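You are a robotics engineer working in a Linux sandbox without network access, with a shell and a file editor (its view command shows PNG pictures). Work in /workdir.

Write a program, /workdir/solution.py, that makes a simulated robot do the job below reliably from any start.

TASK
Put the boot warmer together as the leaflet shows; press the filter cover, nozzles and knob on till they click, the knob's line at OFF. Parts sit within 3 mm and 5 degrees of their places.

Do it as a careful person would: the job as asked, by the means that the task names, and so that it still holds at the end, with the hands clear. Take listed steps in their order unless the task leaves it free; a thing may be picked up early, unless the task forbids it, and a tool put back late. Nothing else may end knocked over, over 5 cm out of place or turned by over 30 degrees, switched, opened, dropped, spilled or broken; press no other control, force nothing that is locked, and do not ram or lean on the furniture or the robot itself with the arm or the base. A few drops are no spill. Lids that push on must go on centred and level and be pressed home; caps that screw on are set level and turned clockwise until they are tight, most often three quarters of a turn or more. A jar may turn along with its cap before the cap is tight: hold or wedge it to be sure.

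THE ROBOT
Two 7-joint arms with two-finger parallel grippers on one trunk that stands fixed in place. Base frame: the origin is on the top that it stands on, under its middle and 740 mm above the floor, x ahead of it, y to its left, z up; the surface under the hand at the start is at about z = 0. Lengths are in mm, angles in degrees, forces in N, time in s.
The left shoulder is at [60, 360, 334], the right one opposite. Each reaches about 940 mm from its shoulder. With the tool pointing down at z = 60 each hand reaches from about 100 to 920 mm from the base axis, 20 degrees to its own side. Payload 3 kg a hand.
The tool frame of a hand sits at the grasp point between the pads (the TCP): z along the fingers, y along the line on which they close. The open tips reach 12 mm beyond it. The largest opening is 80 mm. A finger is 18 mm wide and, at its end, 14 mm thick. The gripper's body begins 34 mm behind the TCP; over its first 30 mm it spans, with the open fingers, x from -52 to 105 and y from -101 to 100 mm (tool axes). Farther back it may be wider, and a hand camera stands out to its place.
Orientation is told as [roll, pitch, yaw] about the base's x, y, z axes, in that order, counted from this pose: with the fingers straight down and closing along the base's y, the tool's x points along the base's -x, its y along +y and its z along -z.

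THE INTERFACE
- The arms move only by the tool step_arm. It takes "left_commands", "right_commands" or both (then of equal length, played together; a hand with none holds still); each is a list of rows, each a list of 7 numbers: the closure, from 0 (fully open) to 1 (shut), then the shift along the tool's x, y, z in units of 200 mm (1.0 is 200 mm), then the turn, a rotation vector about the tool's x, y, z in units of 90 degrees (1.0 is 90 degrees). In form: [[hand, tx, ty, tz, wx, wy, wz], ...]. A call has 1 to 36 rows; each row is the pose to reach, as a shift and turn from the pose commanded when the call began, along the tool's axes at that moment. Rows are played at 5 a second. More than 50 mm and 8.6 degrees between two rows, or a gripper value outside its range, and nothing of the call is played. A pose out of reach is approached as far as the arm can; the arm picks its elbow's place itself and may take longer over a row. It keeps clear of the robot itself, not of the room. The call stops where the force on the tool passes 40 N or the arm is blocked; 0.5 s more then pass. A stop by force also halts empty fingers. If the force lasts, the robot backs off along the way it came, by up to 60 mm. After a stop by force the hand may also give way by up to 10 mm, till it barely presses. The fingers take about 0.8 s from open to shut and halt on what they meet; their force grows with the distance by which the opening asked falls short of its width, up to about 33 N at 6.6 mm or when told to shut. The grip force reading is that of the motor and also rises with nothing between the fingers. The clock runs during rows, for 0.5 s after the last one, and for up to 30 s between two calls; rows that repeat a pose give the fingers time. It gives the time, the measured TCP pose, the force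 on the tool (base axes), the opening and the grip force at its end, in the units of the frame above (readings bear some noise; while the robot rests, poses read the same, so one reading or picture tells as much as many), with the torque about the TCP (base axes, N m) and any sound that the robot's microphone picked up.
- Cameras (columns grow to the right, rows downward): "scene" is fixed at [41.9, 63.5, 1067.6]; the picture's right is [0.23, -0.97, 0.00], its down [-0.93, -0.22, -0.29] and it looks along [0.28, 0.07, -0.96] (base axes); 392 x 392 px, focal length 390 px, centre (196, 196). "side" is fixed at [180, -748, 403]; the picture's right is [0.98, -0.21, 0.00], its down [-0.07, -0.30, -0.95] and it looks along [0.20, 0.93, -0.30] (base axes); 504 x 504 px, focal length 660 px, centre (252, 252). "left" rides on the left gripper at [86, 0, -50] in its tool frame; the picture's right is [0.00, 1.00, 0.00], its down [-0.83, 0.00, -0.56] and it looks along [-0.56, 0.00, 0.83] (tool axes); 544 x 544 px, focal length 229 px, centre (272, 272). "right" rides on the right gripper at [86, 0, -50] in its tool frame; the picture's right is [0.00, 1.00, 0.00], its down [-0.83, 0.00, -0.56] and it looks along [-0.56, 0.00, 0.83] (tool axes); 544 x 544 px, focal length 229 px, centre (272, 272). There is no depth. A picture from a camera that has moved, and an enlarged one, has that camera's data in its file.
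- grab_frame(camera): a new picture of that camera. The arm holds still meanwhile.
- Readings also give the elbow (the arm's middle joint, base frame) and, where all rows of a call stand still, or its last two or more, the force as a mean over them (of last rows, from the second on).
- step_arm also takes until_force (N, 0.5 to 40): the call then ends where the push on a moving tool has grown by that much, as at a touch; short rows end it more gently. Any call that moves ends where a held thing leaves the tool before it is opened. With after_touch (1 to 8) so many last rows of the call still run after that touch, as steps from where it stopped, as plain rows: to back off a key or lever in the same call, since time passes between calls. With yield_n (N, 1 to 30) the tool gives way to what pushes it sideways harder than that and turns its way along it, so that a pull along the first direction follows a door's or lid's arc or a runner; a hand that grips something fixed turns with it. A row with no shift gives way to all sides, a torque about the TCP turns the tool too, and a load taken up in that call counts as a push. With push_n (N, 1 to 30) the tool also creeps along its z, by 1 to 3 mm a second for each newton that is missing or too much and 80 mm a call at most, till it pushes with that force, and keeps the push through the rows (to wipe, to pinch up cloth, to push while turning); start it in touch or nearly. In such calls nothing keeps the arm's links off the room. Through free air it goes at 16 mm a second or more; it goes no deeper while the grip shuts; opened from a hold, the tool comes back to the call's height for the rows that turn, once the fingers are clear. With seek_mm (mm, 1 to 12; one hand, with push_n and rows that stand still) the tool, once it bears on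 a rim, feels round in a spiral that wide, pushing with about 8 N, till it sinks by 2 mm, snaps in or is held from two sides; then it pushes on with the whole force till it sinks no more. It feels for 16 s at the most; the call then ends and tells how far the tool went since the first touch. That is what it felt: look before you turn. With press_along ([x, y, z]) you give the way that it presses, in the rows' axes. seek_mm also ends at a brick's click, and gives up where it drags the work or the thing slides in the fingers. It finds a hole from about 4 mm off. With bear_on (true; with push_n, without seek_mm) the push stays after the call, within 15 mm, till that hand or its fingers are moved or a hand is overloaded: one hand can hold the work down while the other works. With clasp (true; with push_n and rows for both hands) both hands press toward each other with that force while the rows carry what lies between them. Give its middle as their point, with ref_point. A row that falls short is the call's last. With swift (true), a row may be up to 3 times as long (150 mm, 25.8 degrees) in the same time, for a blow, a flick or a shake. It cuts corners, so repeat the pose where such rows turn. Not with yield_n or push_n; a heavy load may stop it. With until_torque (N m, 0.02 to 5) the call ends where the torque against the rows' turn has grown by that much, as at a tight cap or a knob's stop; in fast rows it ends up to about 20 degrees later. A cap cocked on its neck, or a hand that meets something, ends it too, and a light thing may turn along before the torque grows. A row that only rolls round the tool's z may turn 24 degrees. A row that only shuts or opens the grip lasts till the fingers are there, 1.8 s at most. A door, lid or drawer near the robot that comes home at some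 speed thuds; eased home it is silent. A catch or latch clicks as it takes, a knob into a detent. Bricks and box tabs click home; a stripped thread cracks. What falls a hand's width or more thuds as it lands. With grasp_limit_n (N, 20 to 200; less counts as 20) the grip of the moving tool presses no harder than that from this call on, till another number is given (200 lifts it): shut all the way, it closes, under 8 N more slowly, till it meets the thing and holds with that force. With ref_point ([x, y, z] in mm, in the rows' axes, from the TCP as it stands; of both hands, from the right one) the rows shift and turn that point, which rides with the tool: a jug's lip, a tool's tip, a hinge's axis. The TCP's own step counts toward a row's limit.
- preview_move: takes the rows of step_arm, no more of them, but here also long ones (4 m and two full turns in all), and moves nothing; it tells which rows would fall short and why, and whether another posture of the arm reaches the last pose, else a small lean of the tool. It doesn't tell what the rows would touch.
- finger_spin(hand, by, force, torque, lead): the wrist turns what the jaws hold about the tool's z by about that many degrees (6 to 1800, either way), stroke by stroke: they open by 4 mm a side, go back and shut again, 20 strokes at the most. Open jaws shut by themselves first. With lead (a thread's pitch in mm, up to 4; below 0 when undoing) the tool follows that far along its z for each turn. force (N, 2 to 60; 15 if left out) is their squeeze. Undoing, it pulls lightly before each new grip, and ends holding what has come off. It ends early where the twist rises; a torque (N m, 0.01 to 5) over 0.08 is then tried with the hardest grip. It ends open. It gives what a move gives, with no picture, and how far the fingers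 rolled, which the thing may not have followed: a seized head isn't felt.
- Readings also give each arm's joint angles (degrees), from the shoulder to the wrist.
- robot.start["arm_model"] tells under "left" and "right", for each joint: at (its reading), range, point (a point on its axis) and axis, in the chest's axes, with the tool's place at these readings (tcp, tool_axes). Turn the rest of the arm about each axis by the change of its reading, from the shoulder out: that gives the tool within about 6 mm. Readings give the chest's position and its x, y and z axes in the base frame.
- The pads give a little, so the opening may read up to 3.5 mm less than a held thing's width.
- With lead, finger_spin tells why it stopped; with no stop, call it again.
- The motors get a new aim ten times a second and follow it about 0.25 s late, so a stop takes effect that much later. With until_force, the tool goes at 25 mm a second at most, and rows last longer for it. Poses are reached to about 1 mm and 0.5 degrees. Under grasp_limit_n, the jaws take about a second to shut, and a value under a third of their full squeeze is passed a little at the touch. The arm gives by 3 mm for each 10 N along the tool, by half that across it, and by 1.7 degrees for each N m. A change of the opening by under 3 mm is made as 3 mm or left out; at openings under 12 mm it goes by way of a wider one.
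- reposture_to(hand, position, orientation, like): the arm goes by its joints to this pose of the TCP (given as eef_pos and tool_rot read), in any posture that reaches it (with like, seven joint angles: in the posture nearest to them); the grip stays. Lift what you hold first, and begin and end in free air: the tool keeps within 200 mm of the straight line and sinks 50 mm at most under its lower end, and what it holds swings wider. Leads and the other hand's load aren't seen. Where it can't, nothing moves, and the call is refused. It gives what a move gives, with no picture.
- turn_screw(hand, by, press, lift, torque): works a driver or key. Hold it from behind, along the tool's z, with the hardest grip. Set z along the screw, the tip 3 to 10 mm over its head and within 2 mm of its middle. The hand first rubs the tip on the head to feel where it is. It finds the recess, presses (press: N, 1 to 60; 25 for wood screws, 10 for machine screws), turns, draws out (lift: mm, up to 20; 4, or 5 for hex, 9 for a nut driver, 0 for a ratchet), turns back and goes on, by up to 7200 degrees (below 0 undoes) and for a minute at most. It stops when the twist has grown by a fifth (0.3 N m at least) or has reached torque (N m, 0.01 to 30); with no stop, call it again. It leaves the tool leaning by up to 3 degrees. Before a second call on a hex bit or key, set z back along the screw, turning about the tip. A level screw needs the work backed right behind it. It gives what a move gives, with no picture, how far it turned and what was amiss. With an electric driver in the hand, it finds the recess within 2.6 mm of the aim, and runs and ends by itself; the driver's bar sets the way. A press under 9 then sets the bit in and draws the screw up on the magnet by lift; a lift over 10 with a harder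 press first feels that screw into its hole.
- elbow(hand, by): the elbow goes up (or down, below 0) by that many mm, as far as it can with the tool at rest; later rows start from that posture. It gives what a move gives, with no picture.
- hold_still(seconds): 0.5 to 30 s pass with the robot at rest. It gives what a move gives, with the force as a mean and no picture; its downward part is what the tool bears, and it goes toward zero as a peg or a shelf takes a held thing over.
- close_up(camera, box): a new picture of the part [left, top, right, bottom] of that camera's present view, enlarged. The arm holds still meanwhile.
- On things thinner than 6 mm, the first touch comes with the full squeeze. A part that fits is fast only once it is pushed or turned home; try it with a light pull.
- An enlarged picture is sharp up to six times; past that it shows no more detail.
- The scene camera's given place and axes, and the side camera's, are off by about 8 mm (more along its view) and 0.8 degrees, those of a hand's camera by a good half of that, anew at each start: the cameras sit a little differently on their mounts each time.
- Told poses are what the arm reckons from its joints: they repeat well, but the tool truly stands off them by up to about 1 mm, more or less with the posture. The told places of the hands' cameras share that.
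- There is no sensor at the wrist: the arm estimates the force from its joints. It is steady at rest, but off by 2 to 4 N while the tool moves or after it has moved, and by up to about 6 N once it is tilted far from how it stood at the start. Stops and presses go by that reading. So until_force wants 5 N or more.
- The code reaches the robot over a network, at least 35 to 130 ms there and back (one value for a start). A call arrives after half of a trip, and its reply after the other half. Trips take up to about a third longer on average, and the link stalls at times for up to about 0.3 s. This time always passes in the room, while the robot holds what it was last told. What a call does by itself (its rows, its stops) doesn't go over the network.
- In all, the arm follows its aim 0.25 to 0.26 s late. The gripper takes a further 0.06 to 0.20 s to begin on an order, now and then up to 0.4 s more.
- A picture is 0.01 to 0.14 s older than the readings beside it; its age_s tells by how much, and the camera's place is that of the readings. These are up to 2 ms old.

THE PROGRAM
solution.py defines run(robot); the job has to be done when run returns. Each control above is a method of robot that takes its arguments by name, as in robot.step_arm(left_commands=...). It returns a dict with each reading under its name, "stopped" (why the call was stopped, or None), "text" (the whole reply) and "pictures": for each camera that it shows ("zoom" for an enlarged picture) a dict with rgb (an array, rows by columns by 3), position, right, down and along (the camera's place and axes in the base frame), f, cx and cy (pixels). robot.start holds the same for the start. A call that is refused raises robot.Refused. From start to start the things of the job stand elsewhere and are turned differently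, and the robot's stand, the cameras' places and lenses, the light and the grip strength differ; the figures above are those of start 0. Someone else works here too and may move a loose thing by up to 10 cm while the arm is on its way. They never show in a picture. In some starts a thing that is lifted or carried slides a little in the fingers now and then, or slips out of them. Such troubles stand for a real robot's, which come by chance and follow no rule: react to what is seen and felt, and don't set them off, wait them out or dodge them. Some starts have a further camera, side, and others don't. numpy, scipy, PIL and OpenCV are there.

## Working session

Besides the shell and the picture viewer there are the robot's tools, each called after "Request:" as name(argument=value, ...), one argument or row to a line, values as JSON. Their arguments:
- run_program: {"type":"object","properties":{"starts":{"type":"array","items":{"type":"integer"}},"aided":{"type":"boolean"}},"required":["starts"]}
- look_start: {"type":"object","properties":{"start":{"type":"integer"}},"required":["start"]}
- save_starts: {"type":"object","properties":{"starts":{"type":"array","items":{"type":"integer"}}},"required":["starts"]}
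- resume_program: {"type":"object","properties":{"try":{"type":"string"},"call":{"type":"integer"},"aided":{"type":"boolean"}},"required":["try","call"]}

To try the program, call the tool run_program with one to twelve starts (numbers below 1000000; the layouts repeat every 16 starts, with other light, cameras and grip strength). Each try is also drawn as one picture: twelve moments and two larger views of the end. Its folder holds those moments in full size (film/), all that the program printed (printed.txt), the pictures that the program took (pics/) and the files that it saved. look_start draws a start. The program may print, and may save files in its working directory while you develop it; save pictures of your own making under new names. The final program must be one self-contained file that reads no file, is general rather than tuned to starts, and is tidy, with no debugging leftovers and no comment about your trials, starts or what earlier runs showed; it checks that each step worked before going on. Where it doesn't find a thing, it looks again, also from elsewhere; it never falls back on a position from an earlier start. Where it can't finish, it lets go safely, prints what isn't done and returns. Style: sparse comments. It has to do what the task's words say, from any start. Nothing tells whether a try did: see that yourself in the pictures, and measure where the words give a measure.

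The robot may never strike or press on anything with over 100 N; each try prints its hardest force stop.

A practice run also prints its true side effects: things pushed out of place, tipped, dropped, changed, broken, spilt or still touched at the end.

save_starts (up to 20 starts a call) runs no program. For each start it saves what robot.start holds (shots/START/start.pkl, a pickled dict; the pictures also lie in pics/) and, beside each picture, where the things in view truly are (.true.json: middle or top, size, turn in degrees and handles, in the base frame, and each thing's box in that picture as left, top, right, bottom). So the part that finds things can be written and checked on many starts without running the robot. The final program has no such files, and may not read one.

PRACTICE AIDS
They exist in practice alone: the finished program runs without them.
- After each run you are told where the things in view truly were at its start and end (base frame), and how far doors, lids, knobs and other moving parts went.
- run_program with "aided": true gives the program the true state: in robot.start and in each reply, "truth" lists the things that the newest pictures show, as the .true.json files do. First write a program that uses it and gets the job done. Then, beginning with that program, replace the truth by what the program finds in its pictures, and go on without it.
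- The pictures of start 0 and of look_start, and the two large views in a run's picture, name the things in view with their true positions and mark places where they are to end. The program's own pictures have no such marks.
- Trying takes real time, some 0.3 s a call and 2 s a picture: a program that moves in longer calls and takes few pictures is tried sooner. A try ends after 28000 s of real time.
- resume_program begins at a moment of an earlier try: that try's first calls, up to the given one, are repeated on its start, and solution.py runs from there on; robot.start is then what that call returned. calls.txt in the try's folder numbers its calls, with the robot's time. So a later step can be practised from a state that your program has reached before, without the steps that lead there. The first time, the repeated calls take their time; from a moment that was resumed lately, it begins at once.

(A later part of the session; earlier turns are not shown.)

```bash
cd /workdir && cat src/c_things.py src/d_plan.py
```

```text
# ---------------------------------------------------------------- the things on the table

class Kind:
    """The shape of a sort of thing. Its frame has the origin under its middle and z up, as it is fitted."""

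    def __init__(self, name, colour, pieces, solids, grips=(), spins=1, soft=False, marks=(), signs=()):
        self.name, self.colour, self.solids, self.soft = name, colour, solids, soft
        self.pieces = pieces    # convex sets of points that together give its outline
        self.grips = grips      # where the pads may take it: a height on its axis, and how far the tips pass that
        self.spins = spins      # how many turns about z fit its place equally well
        self.marks = marks      # edges on it: a colour (None for light), points, ways into that colour, and normals
        self.signs = signs      # such edges that tell which way up it is
        points = np.vstack(pieces)
        self.size = points.max(0) - points.min(0)
        self.height = self.size[2]
        self.middle = (points.max(0) + points.min(0)) / 2
        self.round = solids[0].round
        self.shell = np.vstack([np.vstack([ring(s.half[0], z, 10) for z in np.linspace(0, self.height, 3 + int(self.height / 20))])
                                if s.round else skin(s.low, s.high, 20) for s in solids[:1]])

    def resting(self, R):
        """The pose in which it lies on z = 0 over the origin, turned by R."""
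        points = np.vstack(self.pieces) @ R.T
        middle = R @ self.middle
        return pose((-middle[0], -middle[1], -points[:, 2].min()), R)

    def level(self, R):
        """The attitude nearest to R in which it can rest on a flat top."""
        up = R[2]
        ways = [Z, -Z, unit(up * (1, 1, 0))] if self.round else [Z, -Z, X, -X, Y, -Y]
        return R @ Rotation.align_vectors([up], [max(ways, key=up.dot)])[0].as_matrix()

    def flips(self):
        """Motions that leave its outline about the same."""
        spins = (0, 180) if self.round else (0, 90, 180, 270)
        return [pose(self.middle, turn(Y, spin)) @ pose(-self.middle) for spin in spins]


def turned(name, colour, *profiles, **more):
    pieces = [np.vstack([ring(r, z, 48) for r, z in profile]) for profile in profiles]
    points = np.vstack(pieces)
    return Kind(name, colour, pieces, [cylinder(points[:, 0].max(), 0, points[:, 2].max())], **more)


def circles(radii, z, face, width=1.0):
    """Round edges on an end face, light outside of them or, with a radius below 0, inside."""
    out = ring(1, 0, 96)
    points = np.vstack([abs(r) * out + z * Z for r in radii])
    return None, points, np.vstack([np.sign(r) * width * out for r in radii]), 0 * points + face


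def stripes():
    points = np.array([(x, y, z) for x in range(-12, 13, 4) for y in (-9, 9) for z in np.linspace(4.45, 23.55, 10)])
    return None, points, np.resize([-Z, Z], points.shape), np.sign(points * Y)


def tube(name, colour, h):
    out = ring(1, 0, 48)
    band = [("teal", 16 * out + z * Z, 0 * out + way, out) for z, way in ((25, Z), (29, -Z))]
    return turned(name, colour, [(14.5, 0), (16, 1.5), (16, h - 1.5), (14.5, h)], spins=24, signs=band,
                  marks=[circles([BORE], h, Z), circles([BORE], 0, -Z), *band],
                  grips=((h - 19, 9), (h - 12, 4), (h / 2, 9), (h / 2, 4)))


def base_rims():
    points, ways = [], []
    collars = [(xy, r, z) for xy in SOCKETS for r, z in ((-20.9, 86), (16.4, 84.4))]
    for xy, r, z in collars + [(WELL, 23.1, 75.5), (WELL, -25.9, 75.5), (SHAFT, -2.3, 73.3)]:
        way = ring(1, 0, 48 if abs(r) > 5 else 16)
        points.append(abs(r) * way + (*xy, z))
        ways.append(np.sign(r) * way)
    for xy, (a, b, sign), side in itertools.product(SLOTS, ((20.7, 9.7, 1), (24.4, 13.4, -1)), (-1, 1)):
        for way, middle, along, count in ((Y, b * Y, 0.85 * a * X, 14), (X, a * X, 0.7 * b * Y, 7)):
            points.append((*xy, 78) + side * middle + np.linspace(-along, along, count))
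            ways.append(np.tile(sign * side * way, (count, 1)))
    return None, np.vstack(points), np.vstack(ways), 0 * np.vstack(ways) + Z


BORE = 13.6
FILTER = turned("air filter", "blue", [(21.5, 0), (22.5, 1), (22.5, 23), (21.5, 24)],
                grips=((20, 4.5), (12, 8), (12, 3)), spins=24, soft=True)
COVER = turned("filter cover", "white", [(29.5, 0), (29.5, 28)], grips=((18, 9), (22, 5), (14, 2)), spins=24,
               signs=[circles([-4.6, 7.9, -11.1, 14.4, -17.5, 20.6], 28, Z)])
KNOB = turned("timer knob", "red", [(15, 0), (15, 18.5), (13.5, 20)], grips=((14, 9), (16, 5), (10, 7), (10, 2)),
              signs=[circles([4], 0, -Z, 2)])
NOZZLE = turned("nozzle", "teal", [(20, 0), (20, 14)],
                [(20, 14), (22, 17), (22, 28), (17.5, 38), (15, 40), (0.5, 42)],
                grips=((22.5, 9), (24.5, 4.5), (22.5, 2)), spins=24)
LONG_TUBE, SHORT_TUBE = tube("long tube", "dark", 160), tube("short tube", "white", 100)
CARTRIDGE = Kind("charcoal cartridge", "orange", [corners((-20, -9, 0), (20, 9, 42))],
                 [Solid((-20, -9, 0), (20, 9, 42))], grips=((32, 9), (37, 5), (21, 5), (21, 1)), spins=2,
                 signs=[stripes()])
TUBES = (LONG_TUBE, SHORT_TUBE)
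KIT = {FILTER: 1, COVER: 1, CARTRIDGE: 2, KNOB: 1, LONG_TUBE: 2, SHORT_TUBE: 2, NOZZLE: 4}

DECK = 60.0
SOCKETS = [(x, 42.0) for x in (-135.0, -45.0, 45.0, 135.0)]
SLOTS = [(-72.0, -40.0), (72.0, -40.0)]
WELL, SHAFT = (0.0, -40.0), (132.0, -40.0)
BASE = Kind("warmer base", "dark",
            [np.vstack([ring(r, z, 16) + (x, y, 0) for x in (-160, 160) for y in (-75, 75) for r, z in ((1, 0), (5, 3), (5, 57), (4, 59), (2, 60))])]
            + [np.vstack([ring(21, z) + (*xy, 0) for z in (DECK, 86)]) for xy in SOCKETS],
            [Solid((-165, -80, 0), (165, 80, DECK)), cylinder(26, DECK, 76, *WELL), cylinder(3, DECK, 74, *SHAFT)]
            + [cylinder(21, DECK, 86, *xy) for xy in SOCKETS]
            + [Solid((x - 24.5, y - 13.5, DECK), (x + 24.5, y + 13.5, 78)) for x, y in SLOTS], marks=[base_rims()])
COLLAR = turned("socket", "dark", [(21, 0), (21, 26)], grips=((14, 9),))
BOARD = Kind("peg board", "brown", [corners((-62.5, -62.5, 0), (62.5, 62.5, 16))],
             [Solid((-62.5, -62.5, 0), (62.5, 62.5, 16))]
             + [cylinder(12, 16, 36, x, y) for x in (-35, 35) for y in (-35, 35)])
LEAN = pose(R=turn(X, -28))
LEAFLET = Kind("leaflet", "white", [place(LEAN, corners((-210, 0, 0), (210, 1, 300)))],
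               [Solid((-210, 0, 0), (210, 60, 300), T=LEAN)])

TABLE = Solid((-400, -1500, -100), (1200, 1500, 0))
FIXTURES = [TABLE, Solid((735, -1500, 0), (900, 1500, 1500)), cylinder(46, 0, 105),
            Solid((-100, -30, 90), (62, 30, 135)), Solid((-250, -25, 135), (22, 25, 1100))]
UNSEEN = [Solid((-60, -1500, 0), (735, 1500, 180)), Solid((420, -1500, 0), (735, 1500, 285))]


class Thing:
    def __init__(self, kind, T):
        self.kind, self.T, self.fitted = kind, T, False

    @property
    def solids(self):
        return [s.at(self.T) for s in self.kind.solids]

    @property
    def middle(self):
        return place(self.T, self.kind.middle)[0]

    @property
    def upright(self):
        return self.T[2, 2] > 0.9


class Step:
    """One part of the leaflet: where it goes on the base, and how far it slides to get there."""

    def __init__(self, kind, xy, z, depth, clicks=False):
        self.kind, self.seat, self.depth, self.clicks = kind, pose((*xy, z)), depth, clicks
        self.tried, self.part = False, None


def leaflet_steps():
    tubes = [LONG_TUBE, LONG_TUBE, SHORT_TUBE, SHORT_TUBE]
    return ([Step(FILTER, WELL, 62, 14), Step(COVER, WELL, 62, 24, True)]
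            + [Step(CARTRIDGE, xy, 62, 16) for xy in SLOTS] + [Step(KNOB, SHAFT, 63, 11, True)]
            + [Step(kind, xy, 62, 24) for kind, xy in zip(tubes, SOCKETS)]
            + [Step(NOZZLE, xy, 48 + kind.height, 14, True) for kind, xy in zip(tubes[::-1], SOCKETS[::-1])])


# ---------------------------------------------------------------- planning

FAR = 60.0
PLAY = 14.0         # the jaws open this much wider than the part
STAND_OFF = 55.0    # the hand looks from this far above before it goes for a part
HOVER = 28.0        # a part is looked at this far above the rim that takes it
SLIDE, SLIDE_TURN = 46.0, 15.0      # the base may be slid and turned this far to make room for a hand
SWINGS = (0, -22, 22, -45, 45, -70, 70)
PARKED = {"left": np.array([40, -55, 0, 80, 0, 115, -45.0]), "right": np.array([0, -55, 0, 80, 0, 115, -45.0])}


def other_hand(hand):
    return HANDS[hand == "left"]


def cheapest(choices):
    return min(filter(None, choices), key=lambda choice: choice.cost, default=None)


def room(points, solids, radii=0.0):
    """The least distance from each set of points [n, m, 3] to the solids."""
    centre = points.mean(1)
    spread = (np.linalg.norm(points - centre[:, None], axis=2) + radii).max(1)
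    least = np.full(len(points), FAR)
    for solid in solids:
        near = solid.distance(centre) < spread + FAR
        if near.any():
            least[near] = np.minimum(least[near], (solid.distance(points[near]) - radii).min(1))
    return least


def sphere_gaps(a, ra, b, rb):
    square = (a * a).sum(-1)[..., None] + (b * b).sum(-1)[..., None, :] - 2 * a @ np.swapaxes(b, -1, -2)
    return np.sqrt(np.maximum(square, 0)) - np.asarray(ra)[..., None] - rb


def hand_room(T, gap, solids):
    """Spare distance around the hand at the poses T."""
    return np.minimum(room(place(T, PALM_POINTS), solids) - 4, room(place(T, finger_points(gap)), solids) - 1.5)


def dragged(T, handle, shift):
    """Where the base comes to lie when a point of it is drawn along: its friction lets it turn as it slides."""
    step, gyration = shift * (1, 1, 0) / 6, 99.0 ** 2
    for count in range(6):
        lever = (handle + count * step - T[:3, 3]) * (1, 1, 0)
        move = (gyration * step + lever * (lever @ step)) / (gyration + lever @ lever)
        T = pose(T[:3, 3] + move, turn(Z, np.degrees(np.cross(lever, move)[2] / gyration)) @ T[:3, :3])
    return T


class Grasp:
    """The tool's pose in the frame of a part: spun round its axis, then tilted about the closing line."""

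    def __init__(self, kind, grip, spin, tilt):
        R = turn(Z, spin) @ TOOL_DOWN @ turn(Y, tilt)
        self.T = pose(grip[0] * Z - (12 - grip[1]) * R[:, 2], R)
        self.grip, self.spin, self.tilt = grip, spin, tilt
        self.width = kind.size[0] if kind.round else abs(R[:, 1]) @ kind.size
        self.gap = min(self.width + PLAY, 79.0)

    def as_held(self, grip, spin):
        """This grasp as it has turned out, spun on round the part's axis."""
        grasp = copy.copy(self)
        grasp.T, grasp.spin = pose(R=turn(Z, spin)) @ np.linalg.inv(grip), self.spin + spin
        return grasp


@functools.lru_cache(None)
def grasp_families(kind):
    """Grasps that differ only in their spin, with a handicap for each family; the best come first."""
    families = []
    tilts = [*range(-165, 181, 15), -7.5, 7.5, 22.5, 37.5, 52.5]
    for (rank, grip), tilt in itertools.product(enumerate(kind.grips), tilts):
        for offset in (0,) if kind.round else (0, 90):
            grasps = [Grasp(kind, grip, spin, tilt) for spin in range(offset, 360, 15 if kind.round else 180)]
            if room(place(grasps[0].T[None], PALM_POINTS), kind.solids)[0] > 4:
                poor_view = 4 * (tilt < -15) + (tilt < 0) + 2 * (45 < tilt < 75)
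                families.append((abs(tilt) / 15 + poor_view + 2 * rank + offset / 30 + 3 * (tilt % 15 > 0), grasps))
    return sorted(families, key=lambda family: family[0])


class Option:
    """A way for one hand to be at a part: its posture there, and the one above from which it comes."""

    def __init__(self, hand, grasp, q, q_above, cost):
        self.hand, self.grasp, self.q, self.q_above, self.cost = hand, grasp, q, q_above, cost


class Transfer:
    def __init__(self, part, goal, pick, put, cost):
        self.part, self.goal, self.pick, self.put, self.cost = part, goal, pick, put, cost
        self.spin = pose(R=turn(Z, put.grasp.spin - pick.grasp.spin)) if put else None
        self.stroke = None      # of a tube that serves as a rake: the part that it pushes on from the goal, and how far


class Planner:
    def __init__(self, start):
        chest = pose(start["chest position"], np.array(start["chest axes"]).T)
        self.chains = {h: Chain(start["arm_model"][h], chest) for h in HANDS}
        self.q = {h: np.array(start[h + "_joint angles"], float) for h in HANDS}
        self.things = []
        self.base = self.home = None
        self.unseen = list(UNSEEN)
        self.bare_table = np.zeros((0, 3))
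        self.shunned = []       # hands and poses of grasps that have gone wrong
        self.stuck = []         # things for which the present search has found no move
        self.random = np.random.default_rng(0)
        self.fixtures = list(FIXTURES)
        self.trunk = np.array([(*chain.shoulder[:2], z) for chain in self.chains.values() for z in (30, 70, 110, 150)])
        for chain in self.chains.values():
            x, y = chain.shoulder[:2]
            self.fixtures += [cylinder(74, 0, 85, x, y), cylinder(64, 85, 140, x, y),
                              Solid((x - 155, y - 96, 0), (x + 5, y + 96, 95))]

    def obstacles(self, without=()):
        return self.fixtures + self.unseen + [s for t in self.things if t not in without for s in t.solids]

    def loose(self, kind=None):
        return [t for t in self.things if t.kind in KIT and not t.fitted and kind in (None, t.kind)]

    def arm_room(self, hand, q, solids, other_q=None, load=None):
        """Spare distance of the links from the room, from the other arm and from each other."""
        chain, other = self.chains[hand], self.chains[other_hand(hand)]
        balls, radii, link = chain.spheres(q), chain.radii, chain.link
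        moving = (link >= 2) & (link < 7)
        spare = room(balls[:, moving], solids, radii[moving]) - 6
        others = other.spheres(PARKED[other_hand(hand)] if other_q is None else other_q)
        spare = np.minimum(spare, sphere_gaps(balls, radii, others, other.radii).min((1, 2)) - 16)
        spare = np.minimum(spare, sphere_gaps(balls[:, link == 7], radii[link == 7], self.trunk, 102).min((1, 2)))
        for outer, inner in (((link >= 5) & (radii < 60), link <= 2),
                             (link == 7, (link <= 5) & (radii > 39) & (radii != 52))):
            gaps = sphere_gaps(balls[:, outer], radii[outer], balls[:, inner], radii[inner])
            spare = np.minimum(spare, gaps.min((1, 2)) - 4)
        if load is not None:
            points = place(chain.forward(q), load)
            own = sphere_gaps(points, 0.0, balls[:, link <= 5], radii[link <= 5]).min((1, 2))
            theirs = sphere_gaps(points, 0.0, others, other.radii).min((1, 2))
            spare = np.minimum.reduce([spare, own, theirs, room(points, solids)])
        return spare

    def clearance(self, hand, q, gap, solids, other_q=None, load=None):
< truncated lines 295-402 >
...      low = max(part.kind.height, solid.centre[2] + solid.half[2]) < 50
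                spare = np.minimum(spare, solid.distance(points) * (1.8 if low else 1))
        score = spare - 0.04 * np.linalg.norm(points - part.middle, axis=1) - 0.03 * abs(points[:, 0] - 400)
        for thing in avoid:
            score -= np.maximum(270 - np.linalg.norm(points - thing.middle, axis=1), 0)
        score[(spare < 45) | (np.linalg.norm(points - part.middle, axis=1) < 50)] = -np.inf
        while len(points) and np.isfinite(score.max()):
            best = score.argmax()
            yield self.bare_table[best]
            score[np.linalg.norm(points - points[best], axis=1) < 70] = -np.inf

    def set_aside(self, part, avoid):
        """A transfer that stands the part on a bare place away from the things to avoid, or None."""
        found = []
        for number, spot in enumerate(itertools.islice(self.spots(part, avoid), 8)):
            for spin in (0,) if part.kind.round else (0, 60, 120):
                transfer = self.transfer(part, pose(spot, self.base.T[:3, :3] @ turn(Z, spin)), STAND_OFF, 24)
                if transfer:
                    found.append((transfer.cost + 2 * number + spin / 60, transfer))
                    break
            if len(found) == 2:
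                break
        if found:
            return min(found, key=lambda entry: entry[0])[1]
        return None if part.upright else self.lay_aside(part, avoid)

    def lay_aside(self, part, avoid):
        """A transfer that lays the lying part where it can be stood up from, or None."""
        before, solids = part.T, [solid for solid in self.obstacles((part,)) if solid is not TABLE]
        for spot in itertools.islice(self.spots(part, avoid), 4):
            found = []
            for yaw in range(0, 360, 45):
                part.T = goal = shifted(part.kind.resting(turn(Z, yaw) @ before[:3, :3]), spot)
                clear = room(place(goal[None], part.kind.shell), solids)[0] > 25
                onward = clear and self.transfer(part, pose(spot), STAND_OFF, 24)
                part.T = before
                if transfer := onward and self.transfer(part, goal, STAND_OFF, 24):
                    found.append((transfer.cost + onward.cost, transfer))
            if found:
                return min(found, key=lambda entry: entry[0])[1]
        return None

    def onward(self, part, pick, grip, goal, rise, spins):
        """The cheapest way to bring the part to the goal as it now sits in the hand, or None."""
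        grasps = [pick.grasp.as_held(grip, spin) for spin in range(0, 360, 360 // spins)]
        puts = self.options(pick.hand, part.kind, goal, grasps, self.obstacles((part,)), rise)
        return cheapest(Transfer(part, goal, pick, put, put.cost) for put in puts)

    def put_away(self, part, pick, grip):
        """A transfer that stands the held part on a bare place, or None."""
        spots = itertools.islice(self.spots(part, ()), 20)
        found = filter(None, (self.onward(part, pick, grip, pose(spot), STAND_OFF, 24) for spot in spots))
        return cheapest(itertools.islice(found, 3))

    def glides(self, option, shift, solids):
        """Whether the hand can go on along the shift, and rise at its end."""
        chain, q = self.chains[option.hand], np.array([option.q, option.q_above])
        for _ in range(4):
            q, ok = chain.solve(shifted(chain.forward(q), shift / 4), q, 12)
            if not ok.all() or self.clearance(option.hand, q, option.grasp.gap, solids).min() < 3:
                return False
        return True

    def collar_grasp(self, collar, shift):
        """The best way to hold a socket's collar all the way along the shift, or None."""
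        grasps, solids = grasp_families(COLLAR)[0][1], self.obstacles((self.base,))
        return cheapest(option for hand in HANDS for option in self.options(hand, COLLAR, collar.T, grasps, self.obstacles())
                        if self.glides(option, shift, solids))

    def slide_base(self, part, waiting):
        """A slide of the base that lets a hand get at the part, or the move that has to come before it."""
        base, before, slides = self.base, self.base.T, []

        def strikes(goal, solids):
            now, then = room(place(np.array([before, goal]), BASE.shell), solids)
            return then < min(now - 1, 8)

        for xy, angle in itertools.product(SOCKETS, (0, -15, 15, -35, 35, -60, 60, 180, -150, 150)):
            collar, longest = Thing(COLLAR, before @ pose((*xy, DECK))), {}
            for shift in np.outer(range(8, 80, 3), turn(Z, angle) @ X):
                goal = dragged(before, collar.T[:3, 3], shift)
                struck = [t for t in self.things if t is not base and not t.fitted and strikes(goal, t.solids)]
                distance, spin = gap_between(goal, self.home)
                if (distance > SLIDE or spin > SLIDE_TURN or strikes(goal, self.unseen)
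                        or any(t.kind not in KIT or t in waiting for t in struck)):
                    break
                gain = BASE.solids[0].at(goal).distance(part.middle) - 6 * len(struck)
                longest[len(struck)] = gain, collar, shift, goal, struck
            slides += longest.values()
        for gain, collar, shift, goal, struck in sorted(slides, key=lambda slide: -slide[0])[:10]:
            base.T = goal
            frees = self.in_the_way(part, part.T) is not None
            base.T = before
            if frees and struck:
                if transfer := self.make_way(struck[0], (*waiting, part)):
                    return transfer
            elif frees and (option := self.collar_grasp(collar, shift)):
                return Transfer(collar, shifted(collar.T, shift), option, None, option.cost)
        return None

    def openness(self, points):
        """How much room an upright hand has at each of the points, on average over its turns."""
        T = np.array([pose(point, turn(Z, spin) @ TOOL_DOWN) for point in points for spin in range(0, 360, 30)])
        solids = self.obstacles(self.loose()) + [cylinder(118, 0, 250, *chain.shoulder[:2]) for chain in self.chains.values()]
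        return np.minimum(room(place(T, PALM_POINTS), solids), 15).reshape(len(points), -1).mean(1)

    def strokes(self, part):
        """Pushes that bring the part into the open, the best first: their shift, their start, and what they would strike."""
        shifts = np.array([[length * turn(Z, angle) @ X for length in (35, 70, 105, 140)] for angle in range(0, 360, 15)])
        gains = np.array([self.openness(part.middle + row) for row in shifts]) - 0.06 * np.linalg.norm(shifts, axis=2)
        fixed, done = [solid for solid in self.obstacles(self.loose()) if solid is not TABLE], set()
        for index in np.argsort(-gains, axis=None)[:(gains > self.openness([part.middle]) + 1).sum()]:
            direction, length = np.unravel_index(index, gains.shape)
            way = unit(shifts[direction, length])
            shift, behind = shifts[direction, length] + 7 * way, part.middle - np.outer(range(20, 130), way)
            foot = behind[(part.solids[0].distance(behind) > 23).argmax()] * (1, 1, 0) + 4 * Z
            lane = np.linspace(0 * shift, shift, 9)[:, None]
            pushed, pusher = place(part.T, part.kind.shell) + lane, SHORT_TUBE.shell + foot + lane

            def strikes(solids):
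                spare = room(pushed, solids)
                return spare.min() < min(spare[0] - 1, 12) or room(pusher, solids).min() < 6

            if direction not in done and not strikes(fixed) and np.linalg.norm(self.trunk - foot, axis=1).min() > 110:
                done.add(direction)
                yield shift, pose(foot), [thing for thing in self.loose() if thing is not part and strikes(thing.solids)]

    def rake(self, part, waiting):
        """A stroke with a tube that pushes the part into the open, or the move that has to come before it."""
        tubes = [t for t in self.loose(LONG_TUBE) + self.loose(SHORT_TUBE) if t.upright and t is not part]
        tool = next((tube for tube in tubes if self.in_the_way(tube, tube.T) == []), None)
        blockers = []
        for shift, start, struck in itertools.islice(self.strokes(part), 8 if tool else 0):
            struck = [thing for thing in struck if thing is not tool]
            if transfer := not struck and self.transfer(tool, start, STAND_OFF, 24, shift=shift):
                transfer.stroke = part, shift
                return transfer
            if not blockers and (near := self.in_the_way(tool, start)) is not None:
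                blockers = struck + near
        return self.clear_away(blockers, (*waiting, part))

    def clear_away(self, things, waiting):
        return next(filter(None, (self.make_way(thing, waiting) for thing in things)), None)

    def make_way(self, part, waiting=()):
        """A move that frees the part: of the part itself, of a thing in its way, of the base, or of a rake."""
        if len(waiting) > 3 or part in waiting or part in self.stuck:
            return None
        blockers = self.in_the_way(part, part.T)
        if blockers is None:
            transfer = self.slide_base(part, waiting)
        else:
            transfer = self.clear_away(blockers, (*waiting, part)) or self.set_aside(part, waiting)
        transfer = transfer or self.rake(part, waiting)
        if not transfer:
            self.stuck.append(part)
        return transfer

    def next_transfer(self, step, seat):
        """What to move next for this step: its part to the seat, or something out of the way."""
        parts, rise, self.stuck = self.loose(step.kind), step.depth + HOVER, []
        if step.kind in TUBES:
            fitted = Thing(step.kind, seat)
            for thing in self.loose():
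                near = np.linalg.norm((thing.middle - fitted.middle)[:2]) < 260
                if near and self.in_the_way(thing, thing.T, more=fitted.solids) is None:
                    if thing in parts:
                        parts = [thing]
                    elif transfer := self.make_way(thing, (fitted,)):
                        return transfer
        return (cheapest(self.transfer(part, seat, rise, step.kind.spins, True) for part in parts)
                or self.clear_away(self.in_the_way(parts[0], seat, rise) or [], (Thing(step.kind, seat),))
                or self.clear_away(parts, ()))


class Router:
    """Finds postures that lead an arm to the goal along straight, clear lines of its joints."""

    def __init__(self, plan, hand, goal, gap, held=None, grip=None):
        self.chain, self.random, self.ends = plan.chains[hand], plan.random, np.array([plan.q[hand], goal])
        self.spare = functools.partial(plan.clearance, hand, gap=gap, solids=plan.obstacles((held,)),
                                       other_q=plan.q[other_hand(hand)], load=place(grip, held.kind.shell) if held else None)
        self.end_room, self.end_tips = np.minimum(self.spare(self.ends), 18), self.chain.forward(self.ends)[:, :3, 3]

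    def passable(self, a, b):
        """Whether the line keeps clear; close to the route's ends it may be as tight as they are."""
        path = self.chain.spheres(np.linspace(a, b, 5))
        q = np.linspace(a, b, 3 + int(np.linalg.norm(np.diff(path, axis=0), axis=2).sum(0).max() / 14))
        away = np.linalg.norm(self.chain.forward(q)[:, None, :3, 3] - self.end_tips, axis=2)
        return (self.spare(q) >= np.minimum(18, (self.end_room - 1.5 + 0.1 * np.maximum(away - 25, 0)).min(1))).all()

    def trail(self, q):
        """Small steps from the posture toward more room, and upward."""
        steps = [q]
        while len(steps) < 16:
            tips = shifted(np.tile(self.chain.forward(steps[-1]), (40, 1, 1)), self.random.normal(0, 10, (40, 3)))
            tips[:, :3, :3] = tips[:, :3, :3] @ turn(Z, self.random.normal(0, 4, 40))
            trials = self.chain.solve(tips, steps[-1] + self.random.normal(0, 3, (40, 7)), 3, 5)[0]
            ranked = trials[np.argsort(-np.minimum(self.spare(trials), 24) - 0.15 * tips[:, 2, 3])]
            steps.append(next((trial for trial in ranked[:8] if self.passable(steps[-1], trial)), steps[-1]))
        return steps

    def detours(self, start, goal, scatter):
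        """Clear postures over the line from start to goal."""
        chain = self.chain
        rises = np.tile([30.0, 70, 120, 190, 280], 6)
        seeds = start + np.repeat([0, 0, 0.35, 0.65, 1, 1], 5)[:, None] * (goal - start)
        seeds = np.clip(seeds + scatter * self.random.normal(0, 8, seeds.shape), chain.low + 5, chain.high - 5)
        moves = rises[:, None] * (Z + np.repeat([0, 0.6, 0, 0, 0.6, 0], 5)[:, None] * X)
        moves += scatter * self.random.normal(0, 0.2, moves.shape) * (rises[:, None] + 30)
        q = chain.solve(shifted(chain.forward(seeds), moves), seeds, 20, 5)[0]
        return q[self.spare(q) > min(18, self.end_room.min() + 4)]

    def link(self, start, goal):
        """The shortest passable way through ever more detours, with its ends; None if there is none."""
        nodes, verdicts = np.array([start, goal]), {}
        for scatter in (0, 1, 2, 2, 3):
            nodes = np.vstack([nodes, self.detours(start, goal, scatter)])
            tips = self.chain.forward(nodes)[:, :3, 3]
            length = (20 + abs(nodes[:, None] - nodes).max(2) + np.linalg.norm(tips[:, None] - tips, axis=2) / 8
                      + (tips[:, None, 2] + tips[:, 2]) / 30)
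            for _ in range(120):
                for (i, j), good in verdicts.items():
                    if not good:
                        length[i, j] = length[j, i] = np.inf
                total, before = dijkstra(length, indices=1, return_predecessors=True)
                if np.isinf(total[0]):
                    break
                path = [0]
                while path[-1] != 1:
                    path.append(before[path[-1]])
                for edge in zip(path, path[1:]):
                    if edge not in verdicts:
                        verdicts[edge] = self.passable(*nodes[list(edge)])
                    if not verdicts[edge]:
                        break
                else:
                    return list(nodes[path])
        return None

    def shortened(self, path):
        kept = [0]
        while kept[-1] < len(path) - 1:
            farther = range(len(path) - 1, kept[-1] + 1, -1)
            kept.append(next((j for j in farther if self.passable(path[kept[-1]], path[j])), kept[-1] + 1))
        return [path[j] for j in kept]

    def route(self):
        """The postures from the present one to the goal, or None."""
        if path := list(self.ends) if self.passable(*self.ends) else self.link(*self.ends):
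            return path
        for _ in range(4):
            out, back = map(self.trail, self.ends)
            if middle := self.link(out[-1], back[-1]):
                return self.shortened(out + middle[1:-1] + back[::-1])
        return None
```

```bash
cd /workdir && sed -n 128,255p src/d_plan.py
```

```text
        others = other.spheres(PARKED[other_hand(hand)] if other_q is None else other_q)
        spare = np.minimum(spare, sphere_gaps(balls, radii, others, other.radii).min((1, 2)) - 16)
        spare = np.minimum(spare, sphere_gaps(balls[:, link == 7], radii[link == 7], self.trunk, 102).min((1, 2)))
        for outer, inner in (((link >= 5) & (radii < 60), link <= 2),
                             (link == 7, (link <= 5) & (radii > 39) & (radii != 52))):
            gaps = sphere_gaps(balls[:, outer], radii[outer], balls[:, inner], radii[inner])
            spare = np.minimum(spare, gaps.min((1, 2)) - 4)
        if load is not None:
            points = place(chain.forward(q), load)
            own = sphere_gaps(points, 0.0, balls[:, link <= 5], radii[link <= 5]).min((1, 2))
            theirs = sphere_gaps(points, 0.0, others, other.radii).min((1, 2))
            spare = np.minimum.reduce([spare, own, theirs, room(points, solids)])
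        return spare

    def clearance(self, hand, q, gap, solids, other_q=None, load=None):
        spare = self.arm_room(hand, q, solids, other_q, load)
        return np.minimum(spare, hand_room(self.chains[hand].forward(q), gap, solids))

    def postures(self, hand, T):
        """Postures with the elbow swung this way and that for each pose in T, and which of them reach it."""
        chain, count = self.chains[hand], len(SWINGS)
        wrist = T[:, :3, 3] - 207 * T[:, :3, 2] - chain.shoulder
        sign = np.sign(chain.axes[0, 2])
        q = np.tile([(swing, 25, -swing, 125, swing / 2, 55, -45.0) for swing in SWINGS], (len(T), 1))
        q[:, 0] += np.repeat(sign * np.degrees(np.arctan2(wrist[:, 1], wrist[:, 0])), count)
        T = np.repeat(T, count, 0)
        local = np.einsum("nij,ni->nj", chain.forward(q)[:, :3, :3], T[:, :3, 0])
        q[:, 6] += sign * np.degrees(np.arctan2(local[:, 1], local[:, 0]))
        q, arrived = chain.solve(T, np.clip(q, chain.low + 8, chain.high - 8))
        return q.reshape(-1, count, 7), arrived.reshape(-1, count)

    def strain(self, hand, q):
        """How awkward the postures are, and how far from the present one."""
        chain = self.chains[hand]
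        edge = np.minimum(q - chain.low, chain.high - q)
        return ((np.maximum(16 - edge, 0) ** 2).sum(-1) / 50 + np.maximum(45 - q[..., 3], 0) / 5
                + (abs(q[..., 2]) + abs(q[..., 4])) / 70 + np.maximum(abs(q[..., 4]) - 100, 0) / 4
                + abs(q - self.q[hand]).max(-1) / 150)

    def reach(self, hand, T, handicap=0.0, gap=80.0):
        """The easiest clear posture for any of the poses T, or None."""
        solids = self.obstacles()
        q, ok = self.postures(hand, T)
        cost, q = (self.strain(hand, q) + np.reshape(handicap, (-1, 1)))[ok], q[ok]
        clear = self.clearance(hand, q, gap, solids) > 12 if len(q) else ok
        return q[clear][cost[clear].argmin()] if clear.any() else None

    def options(self, hand, kind, T_part, grasps, solids, rise=STAND_OFF):
        """The best way to come down on the part with each of the grasps."""
        chain, gap = self.chains[hand], grasps[0].gap
        T = T_part @ np.array([g.T for g in grasps])
        lean = np.degrees(np.arccos(np.clip(-T[:, 2, 2], -1, 1)))
        allowed = (lean < (92 if kind in TUBES else 62)) & (abs(T[:, 2, 1]) < 0.2)
        for shunned_hand, T_shunned in self.shunned:
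            allowed &= (shunned_hand != hand) | (abs(T - T_shunned) * (60, 60, 60, 1) > 12).any((1, 2))
        keep, spare = np.flatnonzero(allowed), np.full(len(T), FAR)
        for part in (0, 0.35, 0.7, 1):
            if len(keep):
                near = [s for s in solids if s is not TABLE or part > 0]
                spare[keep] = np.minimum(spare[keep], hand_room(shifted(T[keep], part * rise * Z), gap, near))
                keep = keep[spare[keep] > 0]
        if len(keep):
            pinching = room(place(T[keep], finger_points(grasps[0].width)), solids)
            keep = keep[(hand_room(T[keep], gap, [TABLE]) > 0) & (pinching > -3)]
        if not len(keep):
            return []
        q, ok = self.postures(hand, T[keep])
        index, q = np.repeat(keep, q.shape[1])[ok.ravel()], q[ok]
        if not len(q):
            return []
        above, ok = chain.solve(shifted(T[index], rise * Z), q, 12)
        ok &= abs(above - q).max(1) < 0.35 * rise + 6
        links = np.minimum(self.arm_room(hand, q, solids), self.arm_room(hand, above, solids))
        lever = np.linalg.norm((T[index, :3, 3] - place(T_part, kind.middle))[:, :2], axis=1)
        cost = (np.maximum(self.strain(hand, q), self.strain(hand, above)) + np.maximum(24 - links, 0) / 5
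                + np.maximum(18 - spare[index], 0) / 3 + (lean[index] / 25) ** 1.5 + 20 * abs(T[index, 2, 1])
                + np.maximum(lever - 25, 0) / 2.5)
        best = {index[i]: Option(hand, grasps[index[i]], q[i], above[i], cost[i])
                for i in np.argsort(-cost) if ok[i] and links[i] > 0}
        return list(best.values())

    def transfer(self, part, goal, rise, spins, fitting=False, shift=None):
        """The cheapest way to take the part from where it is to the goal, and on by the shift; None if there is none."""
        kind, solids, best = part.kind, self.obstacles((part,)), None
        for handicap, grasps in grasp_families(kind):
            if best and handicap + 3 >= best.cost:
                break
            if fitting and not -15 <= grasps[0].tilt <= 90:
                continue
            for hand in HANDS:
                picks = self.options(hand, kind, part.T, grasps, solids)
                puts = self.options(hand, kind, goal, grasps, solids, rise) if picks else []
                puts = [put for put in puts if shift is None or self.glides(put, shift, solids)]
                for pick, put in itertools.product(picks, puts):
                    cost = handicap + pick.cost + put.cost + abs(pick.q - put.q).max() / 120
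                    if (put.grasp.spin - pick.grasp.spin) % (360 / spins) == 0 and (not best or cost < best.cost):
                        best = Transfer(part, goal, pick, put, cost)
        return best

    def in_the_way(self, part, T, rise=STAND_OFF, more=()):
        """The fewest loose things that keep the hands from the part at T; None if fixed ones do."""
        loose = [t for t in self.loose() if t is not part]
        solids, best, lowest = self.obstacles((part, *loose)) + list(more), None, np.inf
        for handicap, grasps in grasp_families(part.kind):
            if best == [] or handicap + 3 >= lowest:
                break
            for hand in HANDS:
                for option in self.options(hand, part.kind, T, grasps, solids, rise):
                    path = np.linspace(option.q, option.q_above, 4)
                    near = [t for t in loose if np.linalg.norm(t.middle - T[:3, 3]) < 330]
                    things = [t for t in near if self.clearance(hand, path, option.grasp.gap, t.solids).min() < 0]
                    cost = handicap + option.cost + 8 * len(things)
                    if cost < lowest:
                        best, lowest = things, cost
        return best

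    def spots(self, part, avoid):
        """Bare places on the table where the part could wait, the roomiest first."""
        points = self.bare_table + 25 * Z
        spare = np.full(len(points), 125.0)
        for solid in self.obstacles((part,)):
            if solid is not TABLE:
                low = max(part.kind.height, solid.centre[2] + solid.half[2]) < 50
                spare = np.minimum(spare, solid.distance(points) * (1.8 if low else 1))
        score = spare - 0.04 * np.linalg.norm(points - part.middle, axis=1) - 0.03 * abs(points[:, 0] - 400)
        for thing in avoid:
            score -= np.maximum(270 - np.linalg.norm(points - thing.middle, axis=1), 0)
        score[(spare < 45) | (np.linalg.norm(points - part.middle, axis=1) < 50)] = -np.inf
```

```bash
cd /workdir && sed -n 1,330p src/e_vision.py
```

```text
# ---------------------------------------------------------------- pictures

# Log ratios of red and of blue to green, and log brightness, all against the table's wood; then their spreads.
PALETTE = {"wood": [(0.0, 0.0, -0.1, 0.035, 0.045, 0.35), (-0.035, 0.07, 0.2, 0.03, 0.04, 0.17)],
           "brown": [(0.16, -0.03, -0.5, 0.045, 0.09, 0.25), (0.2, -0.13, -0.9, 0.05, 0.09, 0.3)],
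           "white": [(-0.12, 0.22, 0.1, 0.04, 0.06, 0.38)],
           "dark": [(-0.175, 0.325, -0.8, 0.035, 0.04, 0.5), (-0.07, 0.18, -1.5, 0.08, 0.11, 0.45)],
           "orange": [(0.43, -0.46, -0.55, 0.09, 0.2, 0.45)], "red": [(0.7, 0.13, -0.35, 0.24, 0.14, 0.55)],
           "blue": [(-0.64, 0.84, -0.45, 0.13, 0.13, 0.6)], "teal": [(-0.85, 0.27, -0.35, 0.2, 0.09, 0.6)],
           "yellow": [(0.1, -0.75, -0.1, 0.07, 0.3, 0.4)]}
LABEL = {name: number for number, name in enumerate([*PALETTE, "hidden"])}


class Camera:
    def __init__(self, mount=None):
        self.mount = mount          # its told pose in the tool's frame
        self.error = np.zeros(6)    # how it truly sits: a shift in mm and a turn in degrees
        self.wood = np.array([0.19, -0.29, 4.8])


def nudge(offset):
    return pose(offset[:3], Rotation.from_rotvec(offset[3:], degrees=True).as_matrix())


def told_pose(picture):
    axes = np.array([picture["right"], picture["down"], picture["along"]]).T
    return pose(picture["position"], Rotation.from_matrix(axes).as_matrix())


def sample(image, pixels):
    grid = (pixels - 0.5).astype(np.float32).reshape(len(pixels), -1, 2)
    values = cv2.remap(image, grid, None, cv2.INTER_LINEAR, borderMode=cv2.BORDER_REPLICATE)
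    return values.reshape(pixels.shape[:-1] + image.shape[2:])


class View:
    """A picture, with the camera that took it and the robot's own solids and spheres as they stood."""

    def __init__(self, picture, camera, hand=(), arms=np.zeros((0, 4))):
        self.rgb, self.camera, self.hand, self.arms = np.asarray(picture["rgb"]), camera, hand, arms
        self.told, self.f = told_pose(picture), picture["f"]
        self.centre = np.array([picture["cx"], picture["cy"]])
        self.size = np.array(self.rgb.shape[1::-1])

    @property
    def T(self):
        return self.told @ nudge(self.camera.error)

    def project(self, points):
        T = self.T
        p = (points - T[:3, 3]) @ T[:3, :3]
        return self.centre + self.f * p[..., :2] / np.maximum(p[..., 2:], 1.0)

    def rays(self, pixels):
        T = self.T
        return (pixels - self.centre) / self.f @ T[:3, :2].T + T[:3, 2]

    def coarse_rays(self):
        axes = [(np.arange(n // 4) + 0.5) * n / (n // 4) for n in self.size]
        return self.rays(np.stack(np.meshgrid(*axes), -1))

    def behind_robot(self, rays):
        eye = self.T[:3, 3]
        near = np.linalg.norm(self.arms[:, :3] - eye, axis=1) < self.arms[:, 3] + 10
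        centres, radii = self.arms[~near, :3] - eye, self.arms[~near, 3]
        along = unit(rays) @ centres.T
        hidden = ((along > 0) & ((centres ** 2).sum(1) - along ** 2 < radii ** 2)).any(-1)
        return hidden | covered(eye, rays, self.hand, 1.5)

    def shows(self, points, solids, margin=4.0):
        """Which of the points are in the picture, with neither the robot nor the solids before them."""
        eye, pixels = self.T[:3, 3], self.project(points)
        inside = ((pixels > margin) & (pixels < self.size - margin)).all(-1) & ((points - eye) @ self.T[:3, 2] > 15)
        return inside & ~covered(eye, points - eye, [*solids, *self.hand], 1.5, 1.0)

    def logs(self):
        return np.log(np.float32(self.rgb) + 10)

    def tones(self):
        r, g, b = np.moveaxis(np.log(cv2.GaussianBlur(np.float32(self.rgb), (0, 0), 0.7) + 3), -1, 0)
        return np.stack([r - g, b - g, (r + g + b) / 3], -1)

    def balance(self):
        """Learns from this picture how its camera shows the table."""
        tones = self.tones()[::3, ::3].reshape(-1, 3)
        tones = tones[(abs(tones[:, :2] - (0.19, -0.3)) < 0.19).all(1)]
        warmth = tones[:, 0] - tones[:, 1]
        near = warmth > 0.3
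        if near.sum() > self.size.prod() / 150:
            near &= warmth >= np.percentile(warmth[near], 60)
            for _ in range(3):
                self.camera.wood = np.median(tones[near], 0)
                near = np.linalg.norm(tones[:, :2] - self.camera.wood[:2], axis=1) < 0.08
        return self

    def shares(self):
        """How well each pixel fits each colour of the palette, as shares of 255."""
        tones = self.tones() - np.float32(self.camera.wood)
        fits = [sum((1 + (((tones - shade[:3]) / shade[3:]) ** 2).sum(-1) / 8) ** -5.5 / shade[3:].prod() ** 0.5
                    for shade in np.float32(shades)) for shades in PALETTE.values()]
        total = sum(fits)
        return np.array([np.uint8(255 * fit / total + 0.5) for fit in fits])

    def share(self, colour):
        return self.shares[LABEL[colour]] / np.float32(255)

    def over_grid(self, image, z, outside):
        """What an image of this view has for each cell of the grid at this height, and how deep in the view that lies."""
        T, scale = self.T, len(image) / self.size[1]
        lens = np.array([[scale * self.f, 0, scale * self.centre[0] - 0.5], [0, scale * self.f, scale * self.centre[1] - 0.5], Z])
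        plane = lens @ T[:3, :3].T @ np.array([CELL * X, CELL * Y, GRID[0, 0] + z * Z - T[:3, 3]]).T
        layer = cv2.warpPerspective(image, plane, GRID.shape[1::-1], borderValue=outside,
                                    flags=cv2.INTER_NEAREST | cv2.WARP_INVERSE_MAP)
        rows, columns = np.ogrid[:len(layer), :layer.shape[1]]
        depth = plane[2, 0] * columns + plane[2, 1] * rows + plane[2, 2]
        layer[depth < 20] = outside
        return layer, depth

    def enlarged(self, mask):
        return cv2.resize(np.float32(mask), tuple(map(int, self.size))) > 0.3

    def labels(self):
        return np.uint8(np.where(self.enlarged(self.behind_robot(self.coarse_rays())), LABEL["hidden"], self.shares.argmax(0)))


def covered(eye, rays, solids, grow=0.0, within=np.inf):
    hit = np.zeros(rays.shape[:-1], bool)
    for solid in solids:
        hit |= solid.entry(eye, rays, grow) < within
    return hit


def solids_of(things, *but):
    return [solid for thing in things if thing not in but for solid in thing.solids]


# ---------------------------------------------------------------- fitting shapes to edges

class Edges:
    """Points on a thing's edges in its own frame, and how clearly a view shows an edge along the line across each."""

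    def __init__(self, view, T, points, normals, reach):
        self.view, self.points, self.normals = view, points, normals
        self.pixels = view.project(place(T, points))
        self.scale = view.f / ((place(T, points) - view.T[:3, 3]) @ view.T[:3, 2])
        span = np.clip(reach * self.scale.mean(), 2, 250)
        self.step = np.clip(span / 20, 0.45, 3)
        self.offsets = self.step * np.arange(-int(span / self.step) - 4, int(span / self.step) + 5)

    def rise(self, image, blur=2.0):
        """By how much the image steps up along each line."""
        lines = self.pixels[:, None] + self.offsets[:, None] * self.normals[:, None]
        aside = max(1.2, self.step) * self.normals[:, None, ::-1] * (1, -1)
        values = np.mean([sample(image, lines + side * aside) for side in (-1, 0, 1)], 0)
        return 2.5 * blur * gaussian_filter1d(values, blur, axis=1, order=1, mode="nearest")

    def rate(self, clarity):
        """Takes the clearest place on each line for the edge."""
        self.clarity = clarity
        values = clarity * (1 - 0.3 * (self.offsets / self.offsets[-1]) ** 2)
        rows, best = np.arange(len(values)), values[:, 1:-1].argmax(1) + 1
        a, b, c = (values[rows, best + k] for k in (-1, 0, 1))
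        self.shifts = self.offsets[best] + self.step * np.clip(0.5 * (a - c) / np.minimum(a - 2 * b + c, -1e-9), -1, 1)
        self.found = (b >= a) & (b >= c) & (b > 0.15)
        return self

    def moved(self, T):
        """How far along its line each point lies, in pixels, with the thing at T."""
        return ((self.view.project(place(T, self.points)) - self.pixels) * self.normals).sum(1)

    def misses(self, T, slack):
        """How far the points lie off the edges found, in units of the slack (mm) and the picture's own blur."""
        return ((self.moved(T) - self.shifts) / np.hypot(slack * self.scale, 0.35))[self.found]

    def support(self, moved):
        columns = np.clip(np.int32((moved - self.offsets[0]) / self.step + 0.5), 0, len(self.offsets) - 1)
        return self.clarity[np.arange(len(self.points)), columns].sum(-1)


def outline(view, pieces, T, count):
    """Points spread along the outline of the convex pieces, and its outward normals in the picture."""
    hulls, points, normals = [], [], []
    for piece in pieces:
        pixels = view.project(place(T, piece))
        order = cv2.convexHull(np.float32(pixels), clockwise=False, returnPoints=False).ravel()
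        hulls.append(np.float32(pixels[order]))
        sides = np.roll(pixels[order], -1, 0) - pixels[order]
        lengths = np.r_[0, np.linalg.norm(sides, axis=1).cumsum()]
        spacing = max(lengths[-1] / count, 2.0) if len(hulls) == 1 else spacing
        side, part = np.divmod(np.interp(np.arange(spacing / 2, lengths[-1], spacing), lengths, np.arange(len(lengths))), 1)
        side = side.astype(int)
        start, end = piece[order][side], np.roll(piece[order], -1, 0)[side]
        points.append(start + part[:, None] * (end - start))
        normals.append(unit(sides[side][:, ::-1] * (1, -1)))
    owner = np.repeat(np.arange(len(pieces)), [len(p) for p in points])
    points, normals = np.vstack(points), np.vstack(normals)
    beyond = view.project(place(T, points)) + 1.5 * normals
    free = np.array([all(k == own or cv2.pointPolygonTest(hull, tuple(pixel), False) < 0 for k, hull in enumerate(hulls))
                     for own, pixel in zip(owner, beyond)], bool)
    return points[free], normals[free]


def outline_edges(view, thing, solids, reach):
    """Looks within reach (mm) of the thing's expected outline for edges, most of all where its colour ends."""
    T, kind = thing.T, thing.kind
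    points, normals = outline(view, kind.pieces, T, 140 if kind.size.max() > 90 else 70)
    keep = view.shows(place(T, points), solids)
    if keep.any():
        edges = Edges(view, T, points[keep], normals[keep], reach)
        contrast = np.linalg.norm(edges.rise(view.logs), axis=2)
        fading = -edges.rise(view.share(kind.colour), max(3.0, 0.8 * edges.scale.mean() / edges.step))
        yield edges.rate(contrast / (contrast + 0.15) * (0.4 + 0.6 * np.clip(1.5 * fading, -0.4, 1)))


def edges_along(view, T, points, ways, faces, reach):
    """Lines across a curve on a face of the thing at T, each pointing the given way."""
    pixels, inward, onward = (view.project(place(T, points + 0.1 * way)) for way in (0, ways, np.cross(faces, ways)))
    normals = unit((onward - pixels)[:, ::-1] * (1, -1))
    return Edges(view, T, points, normals * np.sign(((inward - pixels) * normals).sum(1))[:, None], reach)


def shown_marks(view, T, marks, solids):
    """Of each mark on a thing at T: the image that it shows in, and its points, ways and normals that are in sight."""
    for colour, points, ways, faces in marks:
        facing = (unit(view.T[:3, 3] - place(T, points)) * (faces @ T[:3, :3].T)).sum(1) > 0.04
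        keep = facing & view.shows(place(T, points), solids)
        if keep.any():
            yield view.share(colour) if colour else view.logs.mean(2), points[keep], ways[keep], faces[keep]


def mark_edges(view, thing, solids, reach):
    """Looks within reach (mm) for the rims and bands that the thing shows inside its outline."""
    for image, *mark in shown_marks(view, thing.T, thing.kind.marks, solids):
        edges = edges_along(view, thing.T, *mark, reach)
        rise = edges.rise(image).clip(0)
        yield edges.rate(rise / (rise + 0.2))


def all_edges(view, thing, solids, reach):
    return [*outline_edges(view, thing, solids, reach), *mark_edges(view, thing, solids, reach)]


def held_edges(view, part, solids, reach):
    """All edges of a part in the air; of a tube also the far opening, where the view goes through the bore."""
    yield from all_edges(view, part, solids, reach)
    out, eye = ring(1, 0, 96), place(np.linalg.inv(part.T), view.T[:3, 3])[0]
    at_top = BORE * out + (eye - BORE * out) * part.kind.height / max(eye[2], 1)
    out = out[np.linalg.norm(at_top[:, :2], axis=1) < BORE - 2]
    if part.kind in TUBES and len(out) > 30:
        edges = edges_along(view, part.T, BORE * out, out, Z, reach)
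        rise = abs(edges.rise(view.logs.mean(2)))
        yield edges.rate(rise / (rise + 0.2))


def search(thing, edges, move, leeway):
    """The offsets at which the edges together show most clearly."""
    slopes = []
    for step in 1e-3 * np.diag(leeway):
        move(step)
        slopes.append([e.moved(thing.T) / 1e-3 for e in edges])
    random, best = np.random.default_rng(0), np.zeros((1, len(leeway)))
    for count, spread in ((5000, 0.6), (1500, 0.12), (1000, 0.04)):
        trials = np.vstack([best, best[random.integers(len(best), size=count)] + random.normal(0, spread, (count, len(leeway)))])
        support = sum(e.support(trials @ np.array(slope)) for e, slope in zip(edges, zip(*slopes)))
        best = trials[np.argsort(-support / (1 + 0.05 * (trials ** 2).sum(1)))[:25]]
    return best[0] * leeway


def adjust(thing, measure, move, leeway, reaches, before=0.0):
    """Fits the offsets that `move` applies to the edges that `measure` finds, in ever narrower searches.

    Returns the share of the edge points that agree, and how many were sought."""
    leeway, offsets = np.array(leeway, float), np.zeros(len(leeway))
    move(offsets)
    for stage, reach in enumerate(reaches):
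        edges, slack = measure(reach), max(reach / 4, 0.2)
        if not edges:
            return 0.0, 0

        def misses(offsets):
            move(offsets)
            return np.concatenate([e.misses(thing.T, slack) for e in edges])

        if stage == 0 and len(leeway) < 6:
            offsets = search(thing, edges, move, leeway)
        else:
            now = misses(offsets)
            slopes = np.array([misses(offsets + step) - now for step in 1e-3 * np.diag(leeway)]).T / 1e-3
            step, pull = np.zeros(len(leeway)), 9.0
            for _ in range(8):
                weighted = slopes.T / (1 + (now + slopes @ step) ** 2)
                step = -np.linalg.solve(weighted @ slopes + pull * np.eye(len(step)),
                                        weighted @ now + pull * (before + offsets) / leeway)
            offsets = offsets + step * leeway
        move(offsets)
    sought = sum(len(e.points) for e in edges)
    return sum((abs(e.misses(thing.T, 0.22)) < 2.2).sum() for e in edges) / sought, sought


def slider(thing):
    """Moves the thing by offsets in x, y, its turn about z, and z."""
    start, middle = thing.T, thing.middle

    def move(offsets):
        x, y, spin, z = np.r_[offsets, 0, 0][:4]
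        thing.T = pose(middle + (x, y, z), turn(Z, spin)) @ shifted(start, -middle)
    return move


def in_views(find, views, thing, things):
    solids = solids_of(things, thing)
    return lambda reach: [edges for view in views for edges in find(view, thing, solids, reach)]


def settle(thing, views, things, reach=8.0):
    """Fits the place of a resting thing to its edges."""
    leeway = [0.7 * reach, 0.7 * reach, 8][:2 if thing.kind.round and abs(thing.T[2, 2]) > 0.9 else 3]
    return adjust(thing, in_views(all_edges, views, thing, things), slider(thing), leeway, (1.5 * reach, 2, 1.2, 0.8))


def settle_base(base, views, things, leeway=(5, 5, 1.5)):
    """Fits the base's place to its own edges and to those of the parts on it."""
    seats = [(t.kind, np.linalg.inv(base.T) @ t.T) for t in things if t.fitted]
    others = [t for t in things if not t.fitted and t.kind is not BASE]

    def measure(reach):
        riders = [Thing(kind, base.T @ seat) for kind, seat in seats]
```

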